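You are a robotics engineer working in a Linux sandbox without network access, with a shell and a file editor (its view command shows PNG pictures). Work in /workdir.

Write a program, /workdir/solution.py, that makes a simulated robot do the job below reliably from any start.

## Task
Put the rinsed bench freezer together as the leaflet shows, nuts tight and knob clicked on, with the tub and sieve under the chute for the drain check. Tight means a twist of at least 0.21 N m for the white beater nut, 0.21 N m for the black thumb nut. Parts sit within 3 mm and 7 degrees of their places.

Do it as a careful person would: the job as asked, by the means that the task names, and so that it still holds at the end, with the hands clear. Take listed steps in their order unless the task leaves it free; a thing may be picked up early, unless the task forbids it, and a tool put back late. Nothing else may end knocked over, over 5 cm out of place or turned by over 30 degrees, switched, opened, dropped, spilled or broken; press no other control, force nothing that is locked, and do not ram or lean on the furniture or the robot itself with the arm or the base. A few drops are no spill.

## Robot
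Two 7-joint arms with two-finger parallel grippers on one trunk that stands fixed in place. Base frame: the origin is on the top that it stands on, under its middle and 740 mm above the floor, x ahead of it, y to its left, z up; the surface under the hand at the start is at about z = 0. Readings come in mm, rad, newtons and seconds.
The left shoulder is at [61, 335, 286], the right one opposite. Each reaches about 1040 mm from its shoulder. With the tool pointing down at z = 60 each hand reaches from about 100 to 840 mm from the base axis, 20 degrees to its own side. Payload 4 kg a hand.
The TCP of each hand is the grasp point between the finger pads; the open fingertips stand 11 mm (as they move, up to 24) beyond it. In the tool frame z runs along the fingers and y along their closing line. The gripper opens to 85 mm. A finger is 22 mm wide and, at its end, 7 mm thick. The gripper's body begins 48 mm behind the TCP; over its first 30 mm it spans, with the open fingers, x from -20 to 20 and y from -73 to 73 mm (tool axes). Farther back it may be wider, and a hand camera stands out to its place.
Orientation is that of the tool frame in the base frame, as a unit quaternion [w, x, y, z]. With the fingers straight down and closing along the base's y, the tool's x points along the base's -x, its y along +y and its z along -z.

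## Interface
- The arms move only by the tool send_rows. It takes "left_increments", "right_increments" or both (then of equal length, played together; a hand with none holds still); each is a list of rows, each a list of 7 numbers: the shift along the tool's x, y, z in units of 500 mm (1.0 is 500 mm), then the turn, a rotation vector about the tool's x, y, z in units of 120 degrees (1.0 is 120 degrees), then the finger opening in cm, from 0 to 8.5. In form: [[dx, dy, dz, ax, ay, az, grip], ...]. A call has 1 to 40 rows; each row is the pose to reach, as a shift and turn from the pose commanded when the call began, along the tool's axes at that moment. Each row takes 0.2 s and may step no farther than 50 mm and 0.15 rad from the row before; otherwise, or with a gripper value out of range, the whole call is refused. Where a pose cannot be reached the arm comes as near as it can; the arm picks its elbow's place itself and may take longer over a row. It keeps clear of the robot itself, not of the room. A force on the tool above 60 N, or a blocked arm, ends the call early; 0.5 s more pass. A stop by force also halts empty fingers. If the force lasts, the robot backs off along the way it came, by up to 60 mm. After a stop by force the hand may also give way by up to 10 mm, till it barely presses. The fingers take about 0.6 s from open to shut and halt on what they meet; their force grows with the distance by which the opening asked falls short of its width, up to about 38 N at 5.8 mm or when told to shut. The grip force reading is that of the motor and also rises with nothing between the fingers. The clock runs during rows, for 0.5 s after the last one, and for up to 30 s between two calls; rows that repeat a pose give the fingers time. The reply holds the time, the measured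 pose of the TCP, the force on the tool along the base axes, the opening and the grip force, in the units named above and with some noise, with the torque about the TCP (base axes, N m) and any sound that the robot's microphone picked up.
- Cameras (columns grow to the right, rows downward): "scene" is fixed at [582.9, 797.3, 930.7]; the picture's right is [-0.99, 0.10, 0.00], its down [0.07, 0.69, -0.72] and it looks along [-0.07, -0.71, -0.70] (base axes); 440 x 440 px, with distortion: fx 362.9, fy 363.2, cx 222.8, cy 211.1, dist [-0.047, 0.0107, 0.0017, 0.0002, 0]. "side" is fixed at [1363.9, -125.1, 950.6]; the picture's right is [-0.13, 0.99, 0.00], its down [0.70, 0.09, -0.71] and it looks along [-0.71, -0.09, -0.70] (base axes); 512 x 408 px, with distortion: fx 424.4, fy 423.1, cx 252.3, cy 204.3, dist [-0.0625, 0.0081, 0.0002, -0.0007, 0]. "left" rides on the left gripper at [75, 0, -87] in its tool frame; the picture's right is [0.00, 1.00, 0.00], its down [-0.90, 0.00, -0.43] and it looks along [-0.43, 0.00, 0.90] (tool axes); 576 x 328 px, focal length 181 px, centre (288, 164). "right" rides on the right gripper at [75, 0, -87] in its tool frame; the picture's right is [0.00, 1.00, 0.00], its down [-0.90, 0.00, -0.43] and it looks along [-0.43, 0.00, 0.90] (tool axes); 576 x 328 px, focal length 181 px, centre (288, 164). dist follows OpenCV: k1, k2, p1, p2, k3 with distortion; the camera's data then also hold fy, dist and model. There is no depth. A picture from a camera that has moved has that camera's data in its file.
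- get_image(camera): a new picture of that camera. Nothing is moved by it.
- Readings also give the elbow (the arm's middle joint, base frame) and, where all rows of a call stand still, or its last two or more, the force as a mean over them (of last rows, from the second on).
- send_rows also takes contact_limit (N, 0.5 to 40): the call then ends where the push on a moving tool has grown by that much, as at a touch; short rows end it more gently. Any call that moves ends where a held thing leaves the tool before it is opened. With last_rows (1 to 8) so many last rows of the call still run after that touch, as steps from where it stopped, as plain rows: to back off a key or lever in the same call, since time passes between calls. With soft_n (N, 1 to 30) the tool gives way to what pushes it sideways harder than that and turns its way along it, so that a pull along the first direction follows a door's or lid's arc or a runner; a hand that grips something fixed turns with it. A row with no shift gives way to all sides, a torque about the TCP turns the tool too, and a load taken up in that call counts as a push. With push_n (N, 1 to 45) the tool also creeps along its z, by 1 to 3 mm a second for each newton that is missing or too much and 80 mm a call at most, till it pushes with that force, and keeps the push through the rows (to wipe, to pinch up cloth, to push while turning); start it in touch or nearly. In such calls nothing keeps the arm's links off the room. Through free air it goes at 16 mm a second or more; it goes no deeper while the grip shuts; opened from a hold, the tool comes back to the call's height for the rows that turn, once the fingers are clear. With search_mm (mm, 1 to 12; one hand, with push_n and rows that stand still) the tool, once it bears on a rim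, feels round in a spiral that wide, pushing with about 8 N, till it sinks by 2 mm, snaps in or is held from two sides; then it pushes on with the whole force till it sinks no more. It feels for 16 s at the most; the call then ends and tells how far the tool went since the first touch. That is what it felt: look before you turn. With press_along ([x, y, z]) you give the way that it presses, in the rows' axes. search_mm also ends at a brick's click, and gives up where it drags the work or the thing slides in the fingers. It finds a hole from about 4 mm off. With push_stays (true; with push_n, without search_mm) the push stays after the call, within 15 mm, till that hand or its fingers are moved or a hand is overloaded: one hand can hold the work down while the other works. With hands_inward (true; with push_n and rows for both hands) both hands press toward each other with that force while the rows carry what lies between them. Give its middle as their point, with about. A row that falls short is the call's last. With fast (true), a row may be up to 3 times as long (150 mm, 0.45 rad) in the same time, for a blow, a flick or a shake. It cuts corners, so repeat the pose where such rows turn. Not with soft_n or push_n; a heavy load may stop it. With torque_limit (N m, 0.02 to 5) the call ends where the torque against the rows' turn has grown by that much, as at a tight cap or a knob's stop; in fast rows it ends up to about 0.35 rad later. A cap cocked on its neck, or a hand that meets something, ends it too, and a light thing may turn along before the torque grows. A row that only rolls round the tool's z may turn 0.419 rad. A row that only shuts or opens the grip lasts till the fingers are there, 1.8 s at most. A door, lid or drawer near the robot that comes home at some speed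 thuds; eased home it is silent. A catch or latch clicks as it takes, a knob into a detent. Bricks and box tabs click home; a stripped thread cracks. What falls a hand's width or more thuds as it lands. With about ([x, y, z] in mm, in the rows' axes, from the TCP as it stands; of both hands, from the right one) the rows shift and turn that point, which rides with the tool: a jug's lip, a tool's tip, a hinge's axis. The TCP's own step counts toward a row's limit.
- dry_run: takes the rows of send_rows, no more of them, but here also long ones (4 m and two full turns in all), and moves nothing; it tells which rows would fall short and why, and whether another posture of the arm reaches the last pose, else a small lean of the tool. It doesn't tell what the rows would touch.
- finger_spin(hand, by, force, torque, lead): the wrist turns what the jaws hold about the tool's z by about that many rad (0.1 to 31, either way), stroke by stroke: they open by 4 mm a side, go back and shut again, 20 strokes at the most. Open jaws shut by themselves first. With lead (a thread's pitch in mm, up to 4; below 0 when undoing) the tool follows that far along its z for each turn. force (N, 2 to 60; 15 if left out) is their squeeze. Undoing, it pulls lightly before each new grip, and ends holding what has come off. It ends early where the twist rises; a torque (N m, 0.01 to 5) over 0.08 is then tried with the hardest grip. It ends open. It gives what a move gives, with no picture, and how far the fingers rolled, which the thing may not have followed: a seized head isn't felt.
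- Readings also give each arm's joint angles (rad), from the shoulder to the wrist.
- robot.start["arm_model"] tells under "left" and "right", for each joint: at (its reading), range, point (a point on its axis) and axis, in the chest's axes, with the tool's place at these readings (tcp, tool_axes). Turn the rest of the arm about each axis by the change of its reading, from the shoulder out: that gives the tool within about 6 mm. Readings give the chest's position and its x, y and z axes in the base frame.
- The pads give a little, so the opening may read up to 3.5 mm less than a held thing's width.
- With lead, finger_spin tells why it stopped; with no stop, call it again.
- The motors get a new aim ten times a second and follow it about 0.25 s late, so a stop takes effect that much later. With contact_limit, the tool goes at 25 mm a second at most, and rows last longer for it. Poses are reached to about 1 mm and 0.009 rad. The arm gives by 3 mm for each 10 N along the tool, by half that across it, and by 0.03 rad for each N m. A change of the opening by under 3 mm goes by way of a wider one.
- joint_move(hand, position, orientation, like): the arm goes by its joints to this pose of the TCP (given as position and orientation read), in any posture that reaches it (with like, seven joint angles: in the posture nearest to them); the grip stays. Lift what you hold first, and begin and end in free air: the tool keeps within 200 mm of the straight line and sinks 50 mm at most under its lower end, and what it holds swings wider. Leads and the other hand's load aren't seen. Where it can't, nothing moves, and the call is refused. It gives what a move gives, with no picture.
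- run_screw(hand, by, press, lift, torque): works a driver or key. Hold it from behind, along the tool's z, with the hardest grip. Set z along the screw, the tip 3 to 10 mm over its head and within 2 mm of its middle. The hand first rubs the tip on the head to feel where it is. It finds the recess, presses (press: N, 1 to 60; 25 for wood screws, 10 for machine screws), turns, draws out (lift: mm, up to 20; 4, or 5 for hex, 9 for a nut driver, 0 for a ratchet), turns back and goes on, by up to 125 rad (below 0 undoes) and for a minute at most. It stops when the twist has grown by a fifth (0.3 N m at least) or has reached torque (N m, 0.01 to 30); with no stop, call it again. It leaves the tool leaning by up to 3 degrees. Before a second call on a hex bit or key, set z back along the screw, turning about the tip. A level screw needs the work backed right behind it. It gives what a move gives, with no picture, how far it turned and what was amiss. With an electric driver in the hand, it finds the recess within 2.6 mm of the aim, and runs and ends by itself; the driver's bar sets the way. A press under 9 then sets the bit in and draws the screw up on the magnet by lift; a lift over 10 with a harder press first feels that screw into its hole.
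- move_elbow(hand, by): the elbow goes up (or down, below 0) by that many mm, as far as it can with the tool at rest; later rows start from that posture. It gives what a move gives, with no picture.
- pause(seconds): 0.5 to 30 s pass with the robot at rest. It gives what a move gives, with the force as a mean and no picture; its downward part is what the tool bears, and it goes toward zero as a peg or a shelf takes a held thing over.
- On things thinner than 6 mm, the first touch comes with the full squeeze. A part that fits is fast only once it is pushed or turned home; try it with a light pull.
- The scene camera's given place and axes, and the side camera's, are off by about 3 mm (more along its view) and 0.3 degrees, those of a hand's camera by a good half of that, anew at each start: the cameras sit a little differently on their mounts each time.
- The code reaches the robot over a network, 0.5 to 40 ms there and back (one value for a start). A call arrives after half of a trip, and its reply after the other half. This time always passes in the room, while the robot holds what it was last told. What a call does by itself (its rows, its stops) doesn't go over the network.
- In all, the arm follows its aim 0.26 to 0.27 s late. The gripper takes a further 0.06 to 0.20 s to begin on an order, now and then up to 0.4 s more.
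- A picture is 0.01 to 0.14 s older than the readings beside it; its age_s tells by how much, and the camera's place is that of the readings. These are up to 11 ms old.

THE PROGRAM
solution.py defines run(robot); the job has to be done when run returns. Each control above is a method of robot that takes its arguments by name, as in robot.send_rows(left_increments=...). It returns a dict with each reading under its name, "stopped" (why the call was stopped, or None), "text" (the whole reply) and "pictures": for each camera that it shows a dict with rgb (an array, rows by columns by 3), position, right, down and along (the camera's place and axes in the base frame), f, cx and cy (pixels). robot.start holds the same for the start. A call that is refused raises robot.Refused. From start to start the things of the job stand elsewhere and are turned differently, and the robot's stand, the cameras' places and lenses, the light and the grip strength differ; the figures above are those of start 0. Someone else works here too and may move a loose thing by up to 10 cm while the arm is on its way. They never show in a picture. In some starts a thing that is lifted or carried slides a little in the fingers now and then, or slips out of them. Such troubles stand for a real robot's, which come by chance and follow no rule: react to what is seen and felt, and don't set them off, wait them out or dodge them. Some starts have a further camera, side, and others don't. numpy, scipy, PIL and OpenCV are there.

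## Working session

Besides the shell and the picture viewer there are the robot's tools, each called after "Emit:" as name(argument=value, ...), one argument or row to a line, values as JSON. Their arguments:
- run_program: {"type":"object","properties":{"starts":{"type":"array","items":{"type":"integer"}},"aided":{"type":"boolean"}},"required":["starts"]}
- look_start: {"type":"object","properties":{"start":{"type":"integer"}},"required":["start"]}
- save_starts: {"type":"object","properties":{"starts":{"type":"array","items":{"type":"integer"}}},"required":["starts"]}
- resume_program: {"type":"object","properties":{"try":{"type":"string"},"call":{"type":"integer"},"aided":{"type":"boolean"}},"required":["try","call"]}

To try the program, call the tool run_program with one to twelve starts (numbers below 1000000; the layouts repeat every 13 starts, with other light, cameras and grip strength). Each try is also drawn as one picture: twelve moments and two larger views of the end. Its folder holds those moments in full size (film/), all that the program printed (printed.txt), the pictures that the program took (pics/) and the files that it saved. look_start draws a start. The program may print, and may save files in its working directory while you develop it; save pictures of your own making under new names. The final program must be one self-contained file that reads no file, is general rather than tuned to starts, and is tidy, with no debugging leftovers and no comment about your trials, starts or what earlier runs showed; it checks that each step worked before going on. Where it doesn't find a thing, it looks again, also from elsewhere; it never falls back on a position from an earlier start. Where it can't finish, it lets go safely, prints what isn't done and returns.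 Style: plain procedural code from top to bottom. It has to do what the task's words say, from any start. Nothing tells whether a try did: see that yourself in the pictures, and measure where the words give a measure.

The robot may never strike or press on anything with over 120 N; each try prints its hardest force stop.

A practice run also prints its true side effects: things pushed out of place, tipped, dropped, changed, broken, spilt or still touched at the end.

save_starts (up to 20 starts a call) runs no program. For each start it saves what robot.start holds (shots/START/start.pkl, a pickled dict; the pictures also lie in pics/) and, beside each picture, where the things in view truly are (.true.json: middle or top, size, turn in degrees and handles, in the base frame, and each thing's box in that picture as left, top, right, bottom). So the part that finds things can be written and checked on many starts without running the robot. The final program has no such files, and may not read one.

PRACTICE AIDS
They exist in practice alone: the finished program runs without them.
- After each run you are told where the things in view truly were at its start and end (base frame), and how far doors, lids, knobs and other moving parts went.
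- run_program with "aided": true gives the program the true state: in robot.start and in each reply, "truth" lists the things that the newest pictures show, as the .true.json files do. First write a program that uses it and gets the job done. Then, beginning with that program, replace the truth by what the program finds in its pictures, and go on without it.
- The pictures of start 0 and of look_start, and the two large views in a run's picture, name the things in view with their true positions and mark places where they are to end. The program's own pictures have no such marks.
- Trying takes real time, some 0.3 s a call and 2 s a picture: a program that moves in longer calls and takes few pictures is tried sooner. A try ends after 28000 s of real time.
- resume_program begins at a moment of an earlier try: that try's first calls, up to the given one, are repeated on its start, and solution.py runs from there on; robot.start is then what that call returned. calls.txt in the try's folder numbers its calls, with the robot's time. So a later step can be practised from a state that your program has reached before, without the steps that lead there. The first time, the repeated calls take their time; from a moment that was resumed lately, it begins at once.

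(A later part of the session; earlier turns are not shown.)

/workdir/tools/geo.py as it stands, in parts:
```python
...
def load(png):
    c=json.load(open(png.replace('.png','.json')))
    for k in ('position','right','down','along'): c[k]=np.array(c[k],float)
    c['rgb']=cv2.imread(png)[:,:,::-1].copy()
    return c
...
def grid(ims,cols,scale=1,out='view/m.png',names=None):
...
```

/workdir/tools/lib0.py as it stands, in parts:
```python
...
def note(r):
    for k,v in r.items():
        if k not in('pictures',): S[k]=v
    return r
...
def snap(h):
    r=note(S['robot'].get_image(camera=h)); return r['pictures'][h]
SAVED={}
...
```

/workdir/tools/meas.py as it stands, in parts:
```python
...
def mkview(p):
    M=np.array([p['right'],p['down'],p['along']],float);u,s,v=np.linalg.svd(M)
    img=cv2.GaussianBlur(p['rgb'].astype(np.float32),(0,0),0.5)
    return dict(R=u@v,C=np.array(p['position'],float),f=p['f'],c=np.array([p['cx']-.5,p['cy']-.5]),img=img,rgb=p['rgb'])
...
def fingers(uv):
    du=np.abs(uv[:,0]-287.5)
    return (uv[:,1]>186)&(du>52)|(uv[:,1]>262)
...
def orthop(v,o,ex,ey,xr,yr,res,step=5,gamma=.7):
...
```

```bash
cd /workdir; cp runs/008_start7/views.pkl v008.pkl; grep -E '^(elbow|[0-9]+ )' runs/008_start7/printed.txt | cut -c1-170; cat > /tmp/a.py <<'E'
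import sys;sys.path.insert(0,'tools')
from meas import *
V=pickle.load(open('v008.pkl','rb'))
def tool(v):
    S=v['S'];q=S['right_orientation'];return np.array(S['right_position']),Rot.from_quat([q[1],q[2],q[3],q[0]]).as_matrix()
ims=[]
for k,ax in(('side85',0),('side0',0),('a85',1),('a45',1),('a12',1),('b85',1)):
    p,R=tool(V[k]);ims.append(orthop(mkview(V[k]),p,R[:,ax],-R[:,2],(-120,120),(-40,240),0.45,10,0.5))
grid(ims,3,1,'view/m.png')
E
python3 /tmp/a.py
```

```text
65 64.9
45 45.6
28 28.0
12 12.0
0 0.0
elbow -40 2.5 [ 0.   0.6 -0.9] [0.29, 0.56, 1.175, 1.323, -0.513, 1.578, 0.82] [283.3, -273.3, 642.1] time_s: 70.4
elbow 100 2.3999999999999915 [ 0.  -0.4  0.4] [-0.168, 0.393, 0.316, 1.306, -0.12, 1.459, 0.475] [219.4, -359.6, 675.9] time_s: 72.8
elbow 100 0.9000000000000057 [ 0.   0.2 -0.3] [-0.168, 0.393, 0.316, 1.306, -0.12, 1.459, 0.475] [219.7, -363.4, 673.8] time_s: 73.7
elbow 0.7999999999999972 [0.567, -0.012, -0.072, 1.798, -0.002, 1.36, -1.689] [59.3, -337.3, 706.6] time_s: 79.3
elbow 0.7999999999999972 [-0.307, 0.335, 0.298, 1.386, -0.098, 1.435, 0.607] [191.3, -378.7, 685.2] time_s: 83.2
```

View /workdir/view/m.png

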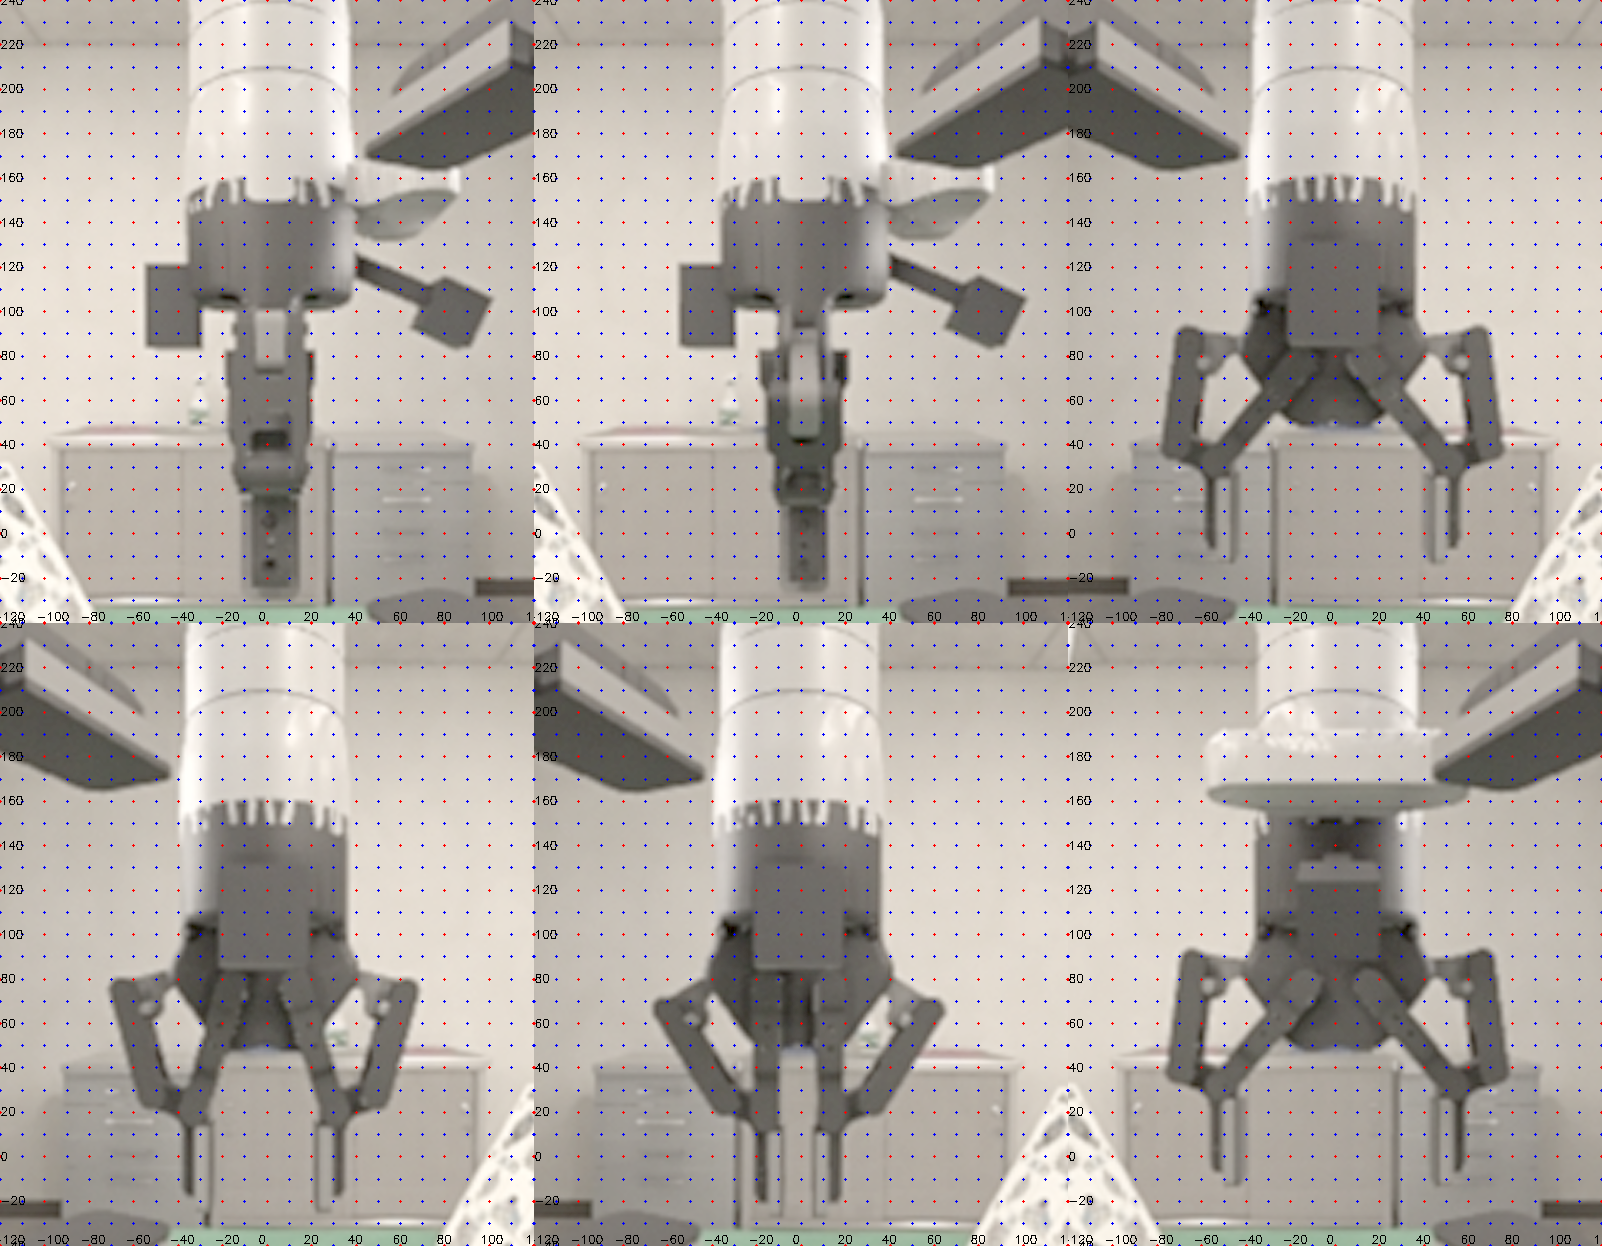

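```bash
cd /workdir; cat > /tmp/a.py <<'E'
import sys;sys.path.insert(0,'tools')
from meas import *
V=pickle.load(open('v008.pkl','rb'))
ims=[V[k]['rgb'] for k in('pole0','pole1','pole2','pole3','own85','own45','own12','scene','side')]
grid(ims,3,1.1,'view/m.png')
E
python3 /tmp/a.py
```

```text
(no output)
```

View /workdir/view/m.png

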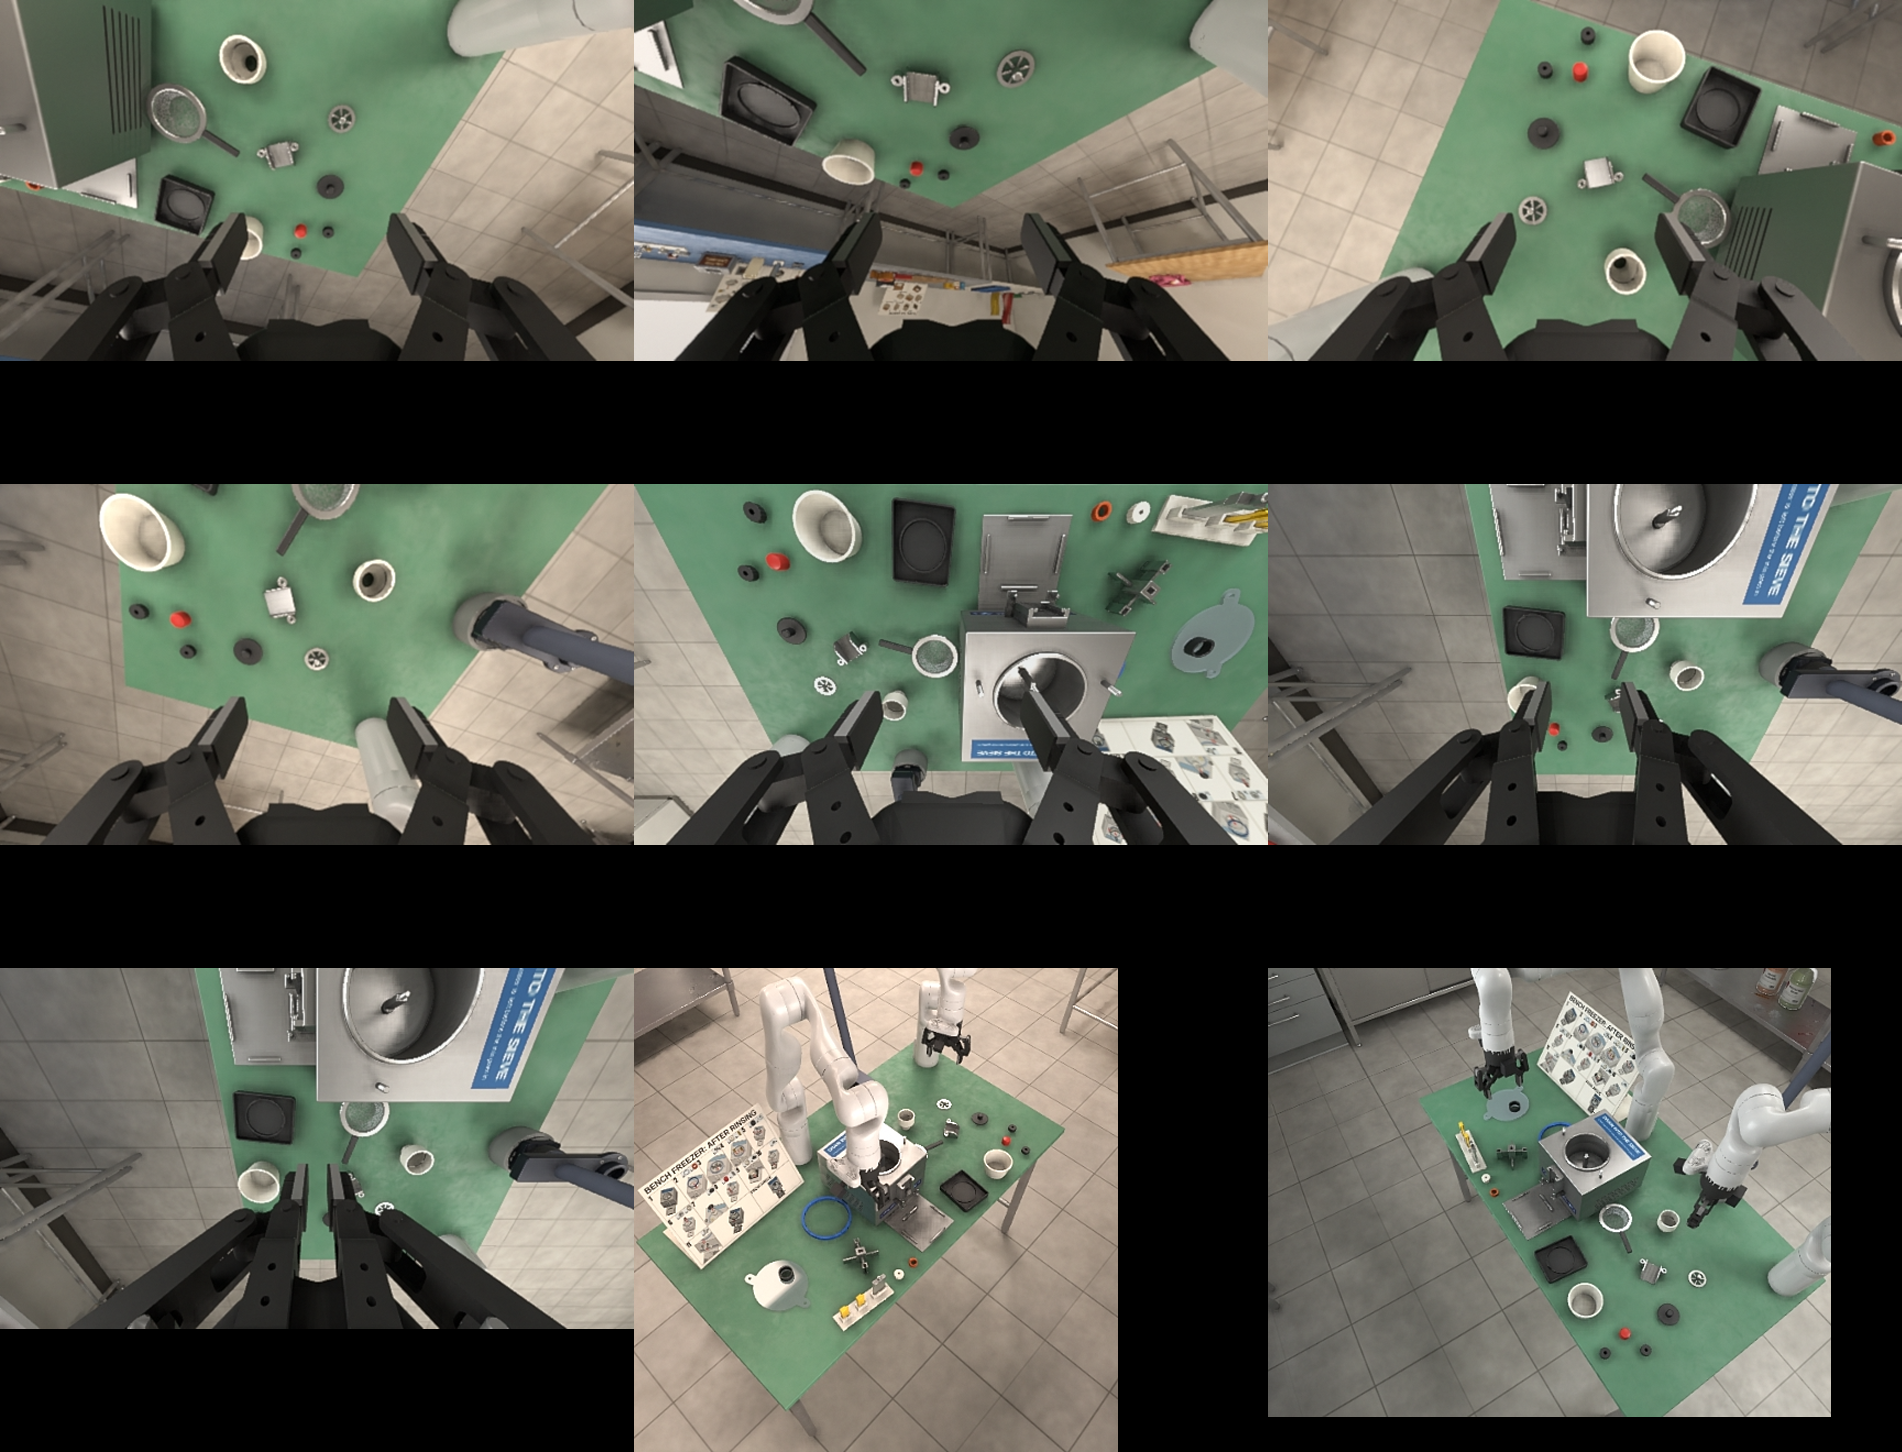

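```bash
mkdir -p /workdir/src; cd /workdir/src; cat > 10_shapes.py <<'E'
"""Puts the bench freezer together in the leaflet's order.

Lengths are in mm and angles in degrees. A pose is a 4 x 4 matrix in the base frame. Every thing has
its own frame, with the origin under its middle and z up; the freezer's lies under the barrel's
axis, with x toward the outlet.
"""
import cv2
import numpy as np
from scipy.spatial.transform import Rotation

# ---------------------------------------------------------------- poses

inv = np.linalg.inv
norm = np.linalg.norm


def at(x=0.0, y=0.0, z=0.0, yaw=0.0):
    return moved([x, y, z, 0, 0, yaw])


def moved(step):
    """The pose that shifts by step[:3] and turns by the rotation vector step[3:]."""
    pose = np.eye(4)
    pose[:3, :3] = Rotation.from_rotvec(step[3:], degrees=True).as_matrix()
    pose[:3, 3] = step[:3]
    return pose


def step_of(pose):
    return np.r_[pose[:3, 3], Rotation.from_matrix(pose[:3, :3]).as_rotvec(degrees=True)]


def gap(first, second):
    """Distance and angle between two poses."""
    step = step_of(inv(first) @ second)
    return norm(step[:3]), norm(step[3:])


def apply(pose, points):
    return np.asarray(points, float) @ pose[:3, :3].T + pose[:3, 3]


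def yaw_of(pose):
    return np.degrees(np.arctan2(pose[1, 0], pose[0, 0]))


def tilt_of(pose):
    return np.degrees(np.arccos(min(1.0, pose[2, 2])))


def wrap(angle):
    return (angle + 180) % 360 - 180


def raised(pose, height):
    return at(z=height) @ pose


def backed(pose, distance):
    """A tool pose drawn back along the fingers."""
    return pose @ at(z=-distance)


DOWN = np.diag([1.0, -1, -1, 1])  # fingers down, the hand's camera toward +x

# ---------------------------------------------------------------- shapes
# A shape is a list of upright prisms, solid or hollow. Each says which of its edges show in a
# picture: none, those of its top, or all.

NONE, TOP, ALL = 0, 1, 2
SOLID = 1000.0


def box(x0, x1, y0, y1, z0, z1, edges=ALL, wall=SOLID):
    return [(x0 + x1) / 2, (y0 + y1) / 2, abs(x1 - x0) / 2, abs(y1 - y0) / 2, 0, wall, z0, z1, edges]


def disc(radius, z0, z1, edges=ALL, bore=0, x=0, y=0):
    return [x, y, 0, 0, radius, radius - bore if bore else SOLID, z0, z1, edges]


def pair(prism, axis):
    """A prism and its mirror image along x or y."""
    other = list(prism)
    other['xy'.index(axis)] *= -1
    return [prism, other]


SHAPES = {name: np.array(prisms, float) for name, prisms in {
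    'freezer': [
        box(-148.4, 94.4, -110.1, 110.1, 0, 167.8, TOP, wall=15),
        box(-138.8, -93.2, -94.7, 94.7, 167.8, 168.7, TOP),  # label
        box(-145, -63, -105, 105, 0, 167.8, NONE), box(63, 90, -105, 105, 0, 167.8, NONE),
        *pair(box(-65, 65, 63, 105, 0, 167.8, NONE), 'y'), disc(90, 0, 167.8, NONE, bore=63),
        disc(67.5, 167.8, 176.3, TOP, bore=62.7),  # neck
        disc(63, 0, 90, NONE), disc(7, 90, 162, NONE),  # floor and shaft
        *pair(disc(4, 167.8, 200, NONE, x=19.7, y=91), 'y'),  # studs
        box(94, 121, -27, 27, 85, 149.5, NONE),  # gate guide
        *pair(box(94, 138, 25, 39.5, 74, 82, NONE), 'y'),
        *pair(disc(2.5, 82, 100.5, NONE, x=131.2, y=32), 'y'),  # chute pins
        box(94, 251.7, -75, 75, 0, 5.5, NONE)],
    'seal': [disc(12.6, 0, 12, bore=8.3)],
    'gasket': [disc(77, 0, 10, bore=68.8)],
    'beater': [
        box(-11.1, 11.1, -13.4, 13.4, 0, 52, TOP, wall=6.6),
        *pair(box(33.9, 50.1, -7.4, 7.4, 10, 40, TOP, wall=3.3), 'x'),
        *pair(box(11, 34, -2, 2, 10, 36, NONE), 'x'), *pair(box(-2, 2, 13, 53.7, 10, 24, TOP), 'y')],
    'scraper': [
        box(-12.3, 4.3, -6, 6, 46, 66.5), box(-12, -2, -3.7, 3.7, 0, 46),
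        box(-2, 12.3, -1.5, 1.5, 0, 46, NONE)],
    'rack': [
        box(-144, 35, -25, 25, 0, 8, TOP), box(-25, 25, -7, 7, 8, 29, NONE),
        box(-80.4, -46.4, -9.5, 9.5, 8, 29, NONE), box(-134.4, -100.4, -9.5, 9.5, 8, 29, NONE)],
    'gate': [box(-20.5, 20.5, -3, 3, 0, 76), box(-20.5, 20.5, -6, 6, 76, 88), disc(5, 88, 100, TOP)],
    'white nut': [disc(13.7, 0, 18, bore=3.2)],
    'black nut': [disc(13.6, 0, 18, bore=4)],
    'knob': [disc(12.8, 0, 23)],
    'lid': [
        disc(78.1, 0, 6), *pair(disc(14, 0, 6, bore=4.55, x=91.1, y=-20), 'x'),
        *pair(box(70, 86, -31, -9, 0, 6, NONE), 'x'), disc(21.5, 6, 24, bore=18.8, y=36.6)],
    'hopper': [disc(29.2, 28, 58, TOP, bore=25.2), disc(24, 18, 28, NONE), disc(18, 0, 18, NONE)],
    'guard': [disc(25, 0, 5, TOP, bore=18.6), disc(5.5, 0, 22, TOP)],
    'cover': [disc(29.4, 3, 8), disc(8, 8, 26, NONE), disc(24, 0, 3, NONE)],
    'pan': [
        box(-52.2, 52.2, -62.1, 62.1, 0, 20, wall=3), disc(41.9, 3, 9.4, TOP, bore=38.9),
        box(-50, 50, -60, 60, 0, 3, NONE)],
    'tub': [disc(46.1, 48, 53.1, TOP, bore=41.7), disc(43.5, 25, 48, NONE, bore=39), disc(40, 0, 25, NONE)],
    'sieve': [disc(48.5, 28, 31.4, TOP, bore=39.7), disc(37, 0, 28, NONE), box(48, 117.6, -6.7, 6.7, 28, 35)],
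    'chute': [
        *pair(disc(7.15, 21, 26, TOP, bore=3.15, x=32, y=16.3), 'x'),
        *pair(box(19.9, 23, -11.7, 25.2, 8, 27.7, TOP), 'x'),
        *pair(box(19.9, 23, -24, -11.7, 0, 22, NONE), 'x'), box(-20, 20, -24, 25, 0, 10, NONE)],
    'leaflet': [box(-16 * k - 16, -16 * k, -212, 212, 0, 30 * k + 30, NONE) for k in range(9)],
    'stand': [disc(58, 0, 110, NONE), box(-130, 35, -35, 35, 0, 130, NONE), disc(30, 0, 900, NONE, x=-95)],
}.items()}


def kind_of(name):
    return name.rstrip(' 12')


def shape_of(name):
    return SHAPES[kind_of(name)]


def tip_of(opening):
    """How far the fingertips stand beyond the TCP."""
    return np.sqrt(57.5 ** 2 - (opening / 2 - 5.5) ** 2) - 33


def hand_shape(opening):
    """The gripper and wrist in the tool frame; the fingers come first."""
    tip, inner = tip_of(opening), opening / 2
    knuckle = 64 + opening / 8
    middle = (inner + 32 + knuckle) / 2
    return np.array([
        *pair(box(-11, 11, inner, inner + 7.5, tip - 38, tip), 'y'),
        *pair(box(-11, 11, inner + 7, inner + 12.5, tip - 41, tip - 4), 'y'),
        *pair(box(-14, 14, inner, inner + 32, tip - 56, tip - 42), 'y'),
        *pair(box(-18, 18, inner / 2, middle, tip - 76, tip - 56), 'y'),
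        box(-20, 20, -knuckle, knuckle, -95, min(-48, tip - 76)),
        box(-56, -30, -19, 19, -122, -84), box(40, 101, -17, 17, -122, -82),
        box(30, 82, -48, 48, -168, -133), disc(40, -200, -100), disc(47, -340, -270)])


def side_distance(shape, points):
    """Distance, seen from above, of each point to each prism; below 0 inside."""
    q = np.abs(points[..., None, :2] - shape[:, :2]) - shape[:, 2:4]
    x, y = q[..., 0], q[..., 1]
    side = np.hypot(np.maximum(x, 0), np.maximum(y, 0)) + np.minimum(np.maximum(x, y), 0) - shape[:, 4]
    return np.maximum(side, -side - shape[:, 5])


def distance(shape, points):
    """Distance of each point to a shape; below 0 inside."""
    side = side_distance(shape, points)
    up = np.maximum(shape[:, 6] - points[..., None, 2], points[..., None, 2] - shape[:, 7])
    return (np.hypot(np.maximum(side, 0), np.maximum(up, 0)) + np.minimum(np.maximum(side, up), 0)).min(-1)


def segment(start, end, spacing, margin):
    """Rows of point and direction along a straight edge."""
    start, end = np.array(start, float), np.array(end, float)
    length = norm(end - start)
    margin = min(margin, length / 2)
    along = np.linspace(margin, length - margin, int((length - 2 * margin) / spacing) + 2)[:, None]
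    way = (end - start) / length
    return np.c_[start + along * way, np.tile(way, (len(along), 1))]


def outline(prism, inset, z, spacing, margin=0.0):
    """Rows of point and direction round a prism at the height z."""
    x, y, half_x, half_y, radius = prism[:5]
    if radius:
        radius = radius - inset
        turn = np.linspace(0, 2 * np.pi, max(10, int(6.3 * radius / spacing)), endpoint=False)
        cos, sin = np.cos(turn), np.sin(turn)
        return np.c_[x + radius * cos, y + radius * sin, z + 0 * turn, -sin, cos, 0 * turn]
    corners = [(x + i * (half_x - inset), y + j * (half_y - inset), z)
               for i, j in ((-1, -1), (1, -1), (1, 1), (-1, 1))]
    return np.vstack([segment(corners[k - 1], corners[k], spacing, margin) for k in range(4)])


def hull_points(shape, spacing):
    return np.vstack([outline(prism, 0, z, spacing)[:, :3] for prism in shape for z in prism[6:8]])


def radius_of(shape):
    return (norm(np.abs(shape[:, :2]) + shape[:, 2:4], axis=1) + shape[:, 4]).max()


E
cat > 20_motion.py <<'E'
# ---------------------------------------------------------------- the arms

HANDS = ('right', 'left')
OPEN = 85.0
WRIST = 310.0  # from the TCP back to the wrist's bend
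NEAR, FAR = 275.0, 724.0  # what the arm spans well from shoulder to wrist
ROLL = 150.0  # how far the camera's side may be turned from the arm's heading

job = {}  # the robot and its newest readings
aims = {}  # hand: the commanded pose
openings = {}  # hand: the commanded opening
places = {}  # thing: its pose, for all that are not in a hand
held = {}  # hand: the thing in it and that thing's pose in the tool frame


class Trouble(Exception):
    """A step went wrong."""


def call(control, **arguments):
    reply = getattr(job['robot'], control)(**arguments)
    job.update(reply)
    return reply


def tool(hand):
    w, x, y, z = job[hand + '_orientation']
    pose = at(*job[hand + '_position'])
    pose[:3, :3] = Rotation.from_quat([x, y, z, w]).as_matrix()
    return pose


def width(hand):
    return job[hand + '_width']


def shoulder(hand):
    points = job['arm_model'][hand]['point']
    return np.r_[points[0][:2], points[1][2]] + job['chest position']


def heading(hand, point):
    way = np.asarray(point)[:2] - shoulder(hand)[:2]
    return np.degrees(np.arctan2(way[1], way[0]))


def wrist_of(pose):
    return apply(pose, [0, 0, -WRIST])


def roll_of(hand, pose):
    """How far the camera's side of the hand is turned from the arm's heading."""
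    return wrap(np.degrees(np.arctan2(pose[0, 1], -pose[1, 1])) - heading(hand, wrist_of(pose)))


def strain(hand, pose):
    """By how many mm a pose lies outside of what the arm spans well; below 0 inside."""
    way = wrist_of(pose) - shoulder(hand)
    return max(norm(way) - FAR, NEAR - norm(way), 200 - norm(way[:2]))


def within_reach(hand, pose):
    """The pose, leaned about the TCP as far as the arm needs to get there."""
    way = wrist_of(pose) - shoulder(hand)
    axis = np.array([way[1], -way[0], 0]) / norm(way[:2]) * (1 if norm(way[:2]) > 350 else -1)
    pose = pose.copy()
    for _ in range(45):
        if strain(hand, pose) <= 0:
            break
        pose[:3, :3] = moved(np.r_[0, 0, 0, axis])[:3, :3] @ pose[:3, :3]
    return pose


def rows_along(start, poses, step):
    """Poses one row apart that lead from start through the given ones."""
    rows = []
    for pose in poses:
        change = step_of(inv(start) @ pose)
        count = int(max(norm(change[:3]) / step, norm(change[3:]) / 8.4)) + 1
        rows += [start @ moved(change * k / count) for k in range(1, count + 1)]
        start = pose
    return rows


def increments(hand, rows):
    units = np.array([500, 500, 500, 120, 120, 120])
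    return {hand + '_increments': [
        [*map(float, step_of(inv(aims[hand]) @ row) / units), float(openings[hand]) / 10] for row in rows]}


def move(hand, *poses, step=48.0, **options):
    """Goes through the poses in straight lines. Returns why it ended early, or None."""
    rows = rows_along(aims[hand], poses, step)
    for first in range(0, len(rows), 40):
        batch = rows[first:first + 40]
        reply = call('send_rows', **increments(hand, batch), **options)
        ended = reply['stopped'] or ('out of reach' if 'out of reach' in reply['text'] else None)
        off, turned = gap(tool(hand), batch[-1])
        aims[hand] = tool(hand) if ended or off > 2.5 or turned > 1 else batch[-1]
        if ended:
            return ended
    return None


def set_fingers(hand, opening):
    openings[hand] = opening
    call('send_rows', **increments(hand, [aims[hand]]))


def plain_posture(hand, pose):
    """Joint angles for about this pose, with the elbow straight over the line to the wrist."""
    way = wrist_of(pose) - shoulder(hand)
    upper, lower, span = 421.0, 314.0, np.clip(norm(way), 250, 733)
    elbow = np.pi - np.arccos((upper ** 2 + lower ** 2 - span ** 2) / (2 * upper * lower))
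    lift = np.arctan2(norm(way[:2]), way[2]) - np.arcsin(lower * np.sin(elbow) / span)
    sign = 1 if hand == 'right' else -1
    return [float(angle) for angle in (
        sign * np.arctan2(way[1], way[0]), lift, 0, elbow, 0, np.pi - lift - elbow,
        sign * np.radians(roll_of(hand, pose)))]


def straighten(hand, pose):
    """Brings the arm to a pose in free air by its joints, in the plain posture."""
    x, y, z, w = map(float, Rotation.from_matrix(pose[:3, :3]).as_quat())
    try:
        call('joint_move', hand=hand, position=[*map(float, pose[:3, 3])], orientation=[w, x, y, z],
             like=plain_posture(hand, pose))
    except job['robot'].Refused as refusal:
        print(f'The {hand} arm keeps its posture: {refusal}')
    aims[hand] = tool(hand)


def body_points(hand):
    """Points on the hand and on what it holds, in the tool frame."""
    points = hull_points(hand_shape(width(hand) if hand in held else openings[hand]), 16)
    if hand in held:
        name, grip = held[hand]
        points = np.vstack([points, apply(grip, hull_points(shape_of(name), 12))])
    return points


def lift_needed(points, margin):
    """How far points must rise to pass over the table and all on it with this margin."""
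    lift = margin - points[:, 2].min()
    for name, pose in places.items():
        shape = shape_of(name)
        local = apply(inv(pose), points)
        local = local[norm(local[:, :2], axis=1) < radius_of(shape) + margin]
        over = side_distance(shape, local) < margin
        if over.any():
            lift = max(lift, (shape[:, 7] - local[:, 2:])[over].max() + margin)
    return lift


def route(hand, goal, margin=16.0):
    """Poses that swing the hand round its shoulder to the goal, no higher than is safe."""
    centre = shoulder(hand)
    ends, leans = [], []
    for pose in (aims[hand], goal):
        yaw = heading(hand, wrist_of(pose)) + roll_of(hand, pose)
        ends.append([norm(pose[:2, 3] - centre[:2]), heading(hand, pose[:3, 3]), pose[2, 3], yaw])
        leans.append(step_of(inv(at(*pose[:3, 3], yaw) @ DOWN) @ pose))
    first, last = np.array(ends)
    change = np.abs(last - first)
    length = np.hypot(change[0], np.radians(change[1]) * max(first[0], last[0]))
    count = int(max(np.hypot(length, change[2]) / 40, np.hypot(change[3], norm(leans[1] - leans[0])) / 7.5)) + 1
    points = body_points(hand)
    poses, lifts = [], []
    for share in np.linspace(0, 1, 2 * count + 1):
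        radius, head, z, yaw = first + (last - first) * share
        x, y = centre[:2] + radius * np.array([np.cos(np.radians(head)), np.sin(np.radians(head))])
        poses.append(at(x, y, z, yaw) @ DOWN @ moved(leans[0] + (leans[1] - leans[0]) * share))
        lifts.append(max(0, lift_needed(apply(within_reach(hand, poses[-1]), points), margin)))
    heights = np.array([pose[2, 3] for pose in poses]) + lifts
    apart = np.abs(np.subtract.outer(range(len(poses)), range(len(poses))))
    heights = (heights - 12 * np.maximum(apart - 2, 0)).max(1)
    poses = [within_reach(hand, raised(pose, height - pose[2, 3])) for pose, height in zip(poses, heights)]
    return [pose for pose in poses[::2] if gap(pose, aims[hand])[0] > 1 or gap(pose, aims[hand])[1] > 1]


def park(hand):
    """Takes the hand out of the other one's way."""
    side = -1 if hand == 'right' else 1
    x, y = shoulder(hand)[:2] + [330, side * 260]
    travel(hand, at(x, y, 340, side * 38) @ DOWN)


def travel(hand, goal):
    """Takes the hand through free air to the goal."""
    other = HANDS[hand == 'right']
    side = -1 if other == 'right' else 1
    if side * (tool(other)[1, 3] - goal[1, 3]) < 330 and side * tool(other)[1, 3] < 500:
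        park(other)
    for _ in range(3):
        poses = route(hand, goal)
        if not poses or gap(poses[-1], goal)[0] > 0.01 or gap(poses[-1], goal)[1] > 0.01:
            poses.append(goal)
        ended = move(hand, *poses)
        if ended not in (None, 'out of reach'):
            raise Trouble(f'the {hand} hand was stopped on its way: {ended}')
        twisted = abs(job[hand + '_joint angles'][2]) > 0.9
        if not ended and not twisted:
            return
        lift = lift_needed(apply(tool(hand), body_points(hand)), 60)
        if lift > 0:
            move(hand, within_reach(hand, raised(aims[hand], lift)))
        straighten(hand, within_reach(hand, aims[hand]))
    if gap(tool(hand), goal)[0] > 5 and move(hand, *route(hand, goal), goal):
        raise Trouble(f'the {hand} hand does not get to {goal[:3, 3].round()}')


E
cat > 30_vision.py <<'E'
# ---------------------------------------------------------------- pictures

mounts = {}  # hand: the step from its camera's given place to its true one
TRIALS = np.random.default_rng(0).uniform(-1, 1, (4000, 9))


def view_of(picture):
    """A picture with its camera's pose and lens."""
    pose = at(*picture['position'])
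    axes = np.array([picture['right'], picture['down'], picture['along']]).T
    pose[:3, :3] = Rotation.from_matrix(axes).as_matrix()
    return {'image': cv2.GaussianBlur(np.asarray(picture['rgb'], np.float32), (0, 0), 0.5), 'pose': pose,
            'focal': np.array([picture['f'], picture.get('fy', picture['f'])]),
            'centre': np.array([picture['cx'], picture['cy']]) - 0.5,
            'bend': picture.get('dist', [0, 0])[:2], 'free': np.ones(picture['rgb'].shape[:2], np.uint8)}


def hand_view(hand, picture):
    """The same for a hand's camera, with its mount corrected and the fingers masked out."""
    view = view_of(picture)
    view['pose'] = view['pose'] @ moved(mounts[hand])
    for prism in hand_shape(width(hand))[:9]:
        corners = project(view, apply(tool(hand), hull_points([prism], 100)))
        cv2.fillConvexPoly(view['free'], cv2.convexHull(corners.clip(-3000, 3000).round().astype(np.int32)), 0)
    view['free'] = cv2.erode(view['free'], np.ones((5, 5), np.uint8), borderValue=0)
    return view


def look(hand):
    call('pause', seconds=0.5)
    return hand_view(hand, call('get_image', camera=hand)['pictures'][hand])


def project(view, points):
    local = apply(inv(view['pose']), points)
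    flat = local[..., :2] / np.maximum(local[..., 2:], 1)
    square = np.minimum((flat ** 2).sum(-1, keepdims=True), 2)
    return flat * (1 + view['bend'][0] * square + view['bend'][1] * square ** 2) * view['focal'] + view['centre']


def sample(image, pixels, mode=cv2.INTER_LINEAR):
    """The image at a table of pixel positions; 0 outside of it."""
    return cv2.remap(image, pixels.clip(-9, 9999).astype(np.float32), None, mode)


def hidden(eye, points, things):
    """Which points the given things hide from the eye."""
    way = eye - points
    way /= norm(way, axis=1, keepdims=True)
    rays = points[:, None] + way[:, None] * (1.5 * 1.13 ** np.arange(44))[:, None]
    blocked = np.zeros(rays.shape[:2], bool)
    for name, pose in things.items():
        shape, local = shape_of(name), apply(inv(pose), rays)
        near = (norm(local[..., :2], axis=2) < radius_of(shape)) & (local[..., 2] < shape[:, 7].max())
        blocked[near] |= distance(shape, local[near]) < -0.1
    return blocked.any(1)


def edges_seen(view, name, pose):
    """Rows of point and direction, in the thing's frame, on those of its edges that a view shows."""
    shape = shape_of(name)
    eye = apply(inv(pose), view['pose'][:3, 3])
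    rows = []
    for index, prism in enumerate(shape):
        x, y, half_x, half_y, radius, wall, foot, top, edges = prism
        spacing = np.clip((half_x + half_y + radius) / 12, 1.5, 8)
        found = [outline(prism, inset, top, spacing, spacing) for inset in (0, wall) if edges and inset < SOLID]
        if edges == ALL:
            found.append(outline(prism, 0, foot, spacing, spacing))
            across = np.array([y - eye[1], eye[0] - x]) * radius / max(1, np.hypot(y - eye[1], eye[0] - x))
            posts = [across, -across] if radius else [(i * half_x, j * half_y) for i in (1, -1) for j in (1, -1)]
            if top - foot > 11:
                found += [segment((x + i, y + j, foot), (x + i, y + j, top), 3, 3) for i, j in posts]
        for part in found:
            rows.append(part[distance(np.delete(shape, index, 0), part[:, :3]) > 0.3] if len(shape) > 1 else part)
    rows = np.vstack(rows)
    points = apply(pose, rows[:, :3])
    free = sample(view['free'], project(view, points)[None], cv2.INTER_NEAREST)[0] > 0
    return rows[free & ~hidden(view['pose'][:3, 3], points, {**places, name: pose})]


def contrast_across(view, pose, edges, reach):
    """For each edge point its normal in the picture and the colour step at quarter pixels along it."""
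    pixels = project(view, apply(pose, edges[:, :3]))
    along = project(view, apply(pose, edges[:, :3] + 0.1 * edges[:, 3:])) - pixels
    along /= norm(along, axis=1, keepdims=True) + 1e-9
    normals = along[:, ::-1] * [-1, 1]
    lines = pixels[:, None] + normals[:, None] * (np.arange(-4 * reach - 2, 4 * reach + 3) / 4)[:, None]
    colours = sum(sample(view['image'], lines + k * along[:, None], cv2.INTER_CUBIC) for k in (-0.8, 0, 0.8)) / 3
    return normals, norm(colours[:, 4:] - colours[:, :-4], axis=2) / np.sqrt(colours[:, 2:-2].mean(2).clip(20) / 128)


def match_edges(name, scene, spread):
    """Fits a thing's edges to pictures.

    scene(values) gives the views and the thing's pose; spread says how far each value may be from 0.
    Returns the values and the share of the edges that were found where they should be.
    """
    spread = np.array(spread, float)
    values = np.zeros(len(spread))
    for stage in range(5):
        views, pose = scene(values)
        if stage in (0, 2):
            edges = [edges_seen(view, name, pose) for view in views]
            used = [k for k in range(len(views)) if len(edges[k]) > 5]
            if not used:
                return values, 0.0

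        def pixels(trial):
            cameras, place = scene(trial)
            return np.vstack([project(cameras[k], apply(place, edges[k][:, :3])) for k in used])

        reach = (16, 5, 3, 2, 2)[stage]
        normals, contrast = map(np.vstack, zip(*(contrast_across(views[k], pose, edges[k], reach) for k in used)))
        now = pixels(values)
        slopes = np.array([((pixels(values + 0.01 * unit) - now) * normals).sum(1) / 0.01
                           for unit in np.eye(len(values))]).T
        each = np.arange(len(slopes))
        if stage < 2:
            trials = TRIALS[:, :len(values)] * spread * (1, 0.25)[stage] * (np.arange(len(TRIALS)) > 0)[:, None]
            gain = cv2.GaussianBlur(np.sqrt(contrast.clip(0, 60)), (0, 1), (3, 1.5)[stage])
            some = each[::len(each) // 400 + 1]
            index = (4 * (trials @ slopes[some].T + reach)).round().astype(int).clip(0, 8 * reach)
            doubt = 1 - 0.02 * (((values + trials) / spread) ** 2).sum(1)
            values = values + trials[(gain[some, index].mean(1) * doubt).argmax()]
            continue
        offsets = np.arange(1, 8 * reach) / 4 - reach
        peaks = (contrast[:, 1:-1] >= contrast[:, 2:]) & (contrast[:, 1:-1] > contrast[:, :-2])
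        best = (peaks * np.sqrt(contrast[:, 1:-1]) * np.exp(-2 * (offsets / reach) ** 2)).argmax(1)
        left, peak, right = (contrast[each, best + k] for k in range(3))
        shifts = offsets[best] + np.clip((left - right) / np.minimum(left - 2 * peak + right, -1e-6), -2, 2) / 8
        strength = np.clip((peak - 5) / 15, 0, 1) * peaks[each, best]
        prior, change = 1 / spread ** 2, np.zeros(len(values))
        for scale in (1.0, 0.7, 0.5, 0.4, 0.3, 0.3):
            weights = strength / (1 + ((shifts - slopes @ change) / scale) ** 2)
            change = np.linalg.solve(slopes.T @ (slopes * weights[:, None]) + np.diag(prior),
                                     slopes.T @ (weights * shifts) - prior * values)
        values = values + change
    return values, float((strength * np.exp(-((shifts - slopes @ change) / 0.8) ** 2)).mean())


def refine(name, views, pose, spread, frame=None):
    """The pose near the given one that fits the views, and how well; spread goes by the frame's axes."""
    frame = pose if frame is None else frame

    def scene(values):
        return views, frame @ moved(values) @ inv(frame) @ pose

    values, quality = match_edges(name, scene, np.maximum(spread, 0.01))
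    return scene(values)[1], quality


def calibrate(views, pose):
    """The freezer's pose and the step that corrects the camera's mount, from views of its top."""
    def scene(values):
        return ([{**view, 'pose': view['pose'] @ moved(values[3:])} for view in views],
                pose @ at(values[0], values[1], 0, values[2]))

    values, quality = match_edges('freezer', scene, [4, 4, 1.5, 3, 3, 3, 0.3, 0.3, 0.3])
    return scene(values)[1], values[3:], quality


E
cd ..; cat > /tmp/a.py <<'E'
import sys,time,pickle;sys.path.insert(0,'tools')
exec(open('src/10_shapes.py').read()+open('src/20_motion.py').read()+open('src/30_vision.py').read())
V=pickle.load(open('v007.pkl','rb'))
cal,W=pickle.load(open('wall.pkl','rb'));print(cal)
def mk(k):
    v=view_of(V[k]);r,c=np.mgrid[:328,:576];v['free'][((r>186)&(abs(c-287.5)>52))|(r>262)]=0;v['free'][:3]=0;v['free'][:,:3]=0;v['free'][:,-3:]=0;return v
for ks in (range(11),(0,3,7),(0,3,4,7),(1,3,8),(0,4,7,10)):
    t=time.time();vs=[mk(f'calR{k}') for k in ks]
    P=at(352,-247,0,2)
    P,q=refine('freezer',vs,P,[12,12,0,0,0,4]);
    for i in range(2):
        P,m,q=calibrate(vs,P);vs=[{**v,'pose':v['pose']@moved(m)} for v in vs];print(step_of(P).round(2),m.round(2),round(q,2),round(time.time()-t,2))
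E
python3 /tmp/a.py
```

```text
{'R': {'x': np.float64(355.6045724196289), 'y': np.float64(-250.45460850266312), 'a': np.float64(0.015724091843900882), 'zt': np.float64(167.5311466904752), 'xf': np.float64(94.44930801687224), 'xb': np.float64(-148.45234882632104), 'w': np.float64(110.17557182019925), 'l0': np.float64(-138.75098513441554), 'l1': np.float64(-93.15980690652385), 'lw': np.float64(94.73279989172488), 'ri': np.float64(62.71800093128247), 'zr': np.float64(176.38883988447074), 'zl': np.float64(168.7604906905722), 'm1': np.float64(1.5211919735452804), 'm2': np.float64(0.22248661446886459), 'm3': np.float64(0.09690922357577655), 'm4': np.float64(0.13969861511581222), 'px': np.float64(251.69081468899427), 'pw': np.float64(74.94565672396256), 'pz': np.float64(5.496768358661739), 'm0': np.float64(-0.29559965473659533), 'm5': np.float64(0.17874848420877995)}, 'L': {'x': np.float64(354.9376768267628), 'y': np.float64(-249.78722803433806), 'a': np.float64(0.013000261224754325), 'zt': np.float64(167.5311466904752), 'xf': np.float64(94.44930801687224), 'xb': np.float64(-148.45234882632104), 'w': np.float64(110.17557182019925), 'l0': np.float64(-138.75098513441554), 'l1': np.float64(-93.15980690652385), 'lw': np.float64(94.73279989172488), 'ri': np.float64(62.71800093128247), 'zr': np.float64(176.38883988447074), 'zl': np.float64(168.7604906905722), 'm1': np.float64(-1.2315235865004466), 'm2': np.float64(0.729072523202533), 'm3': np.float64(0.004934920643106845), 'm4': np.float64(-0.1324860698276292), 'px': np.float64(251.69081468899427), 'pw': np.float64(74.94565672396256), 'pz': np.float64(5.496768358661739), 'm0': np.float64(-1.0002618992332237), 'm5': np.float64(0.03269788578853082)}}
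[ 3.5564e+02 -2.5056e+02 -0.0000e+00 -0.0000e+00 -0.0000e+00 -1.8000e-01] [-0.19  1.62  0.19 -0.07 -0.2  -0.04] 0.79 0.75
[ 3.5564e+02 -2.5057e+02 -0.0000e+00 -0.0000e+00 -0.0000e+00 -1.9000e-01] [ 0.07  0.01  0.    0.   -0.02  0.  ] 0.79 1.09
[ 3.5564e+02 -2.5053e+02 -0.0000e+00 -0.0000e+00  0.0000e+00 -1.7000e-01] [-0.35  1.42  0.14 -0.11 -0.14 -0.07] 0.85 0.19
[ 3.5564e+02 -2.5053e+02 -0.0000e+00 -0.0000e+00  0.0000e+00 -1.7000e-01] [ 0.13 -0.03 -0.02 -0.01 -0.03 -0.01] 0.86 0.28
[ 3.5563e+02 -2.5058e+02  0.0000e+00 -0.0000e+00 -0.0000e+00 -2.4000e-01] [-0.32  1.29  0.15 -0.13 -0.17  0.01] 0.84 0.26
[ 3.5562e+02 -2.5060e+02  0.0000e+00 -0.0000e+00 -0.0000e+00 -2.8000e-01] [ 0.12 -0.02 -0.01 -0.01 -0.04  0.03] 0.84 0.4
[ 3.5560e+02 -2.5051e+02 -0.0000e+00 -0.0000e+00  0.0000e+00 -3.4000e-01] [-0.78  1.26  0.09 -0.17 -0.09  0.08] 0.83 0.2
[ 355.6  -250.56   -0.     -0.      0.     -0.42] [ 0.01 -0.11 -0.02 -0.03 -0.02  0.07] 0.83 0.31
[ 3.5560e+02 -2.5063e+02  0.0000e+00  0.0000e+00 -0.0000e+00 -1.6000e-01] [-0.4   1.44  0.16 -0.09 -0.14 -0.04] 0.82 0.3
[ 3.5560e+02 -2.5063e+02  0.0000e+00  0.0000e+00 -0.0000e+00 -1.7000e-01] [ 0.09 -0.02 -0.   -0.01 -0.02  0.  ] 0.82 0.45
```

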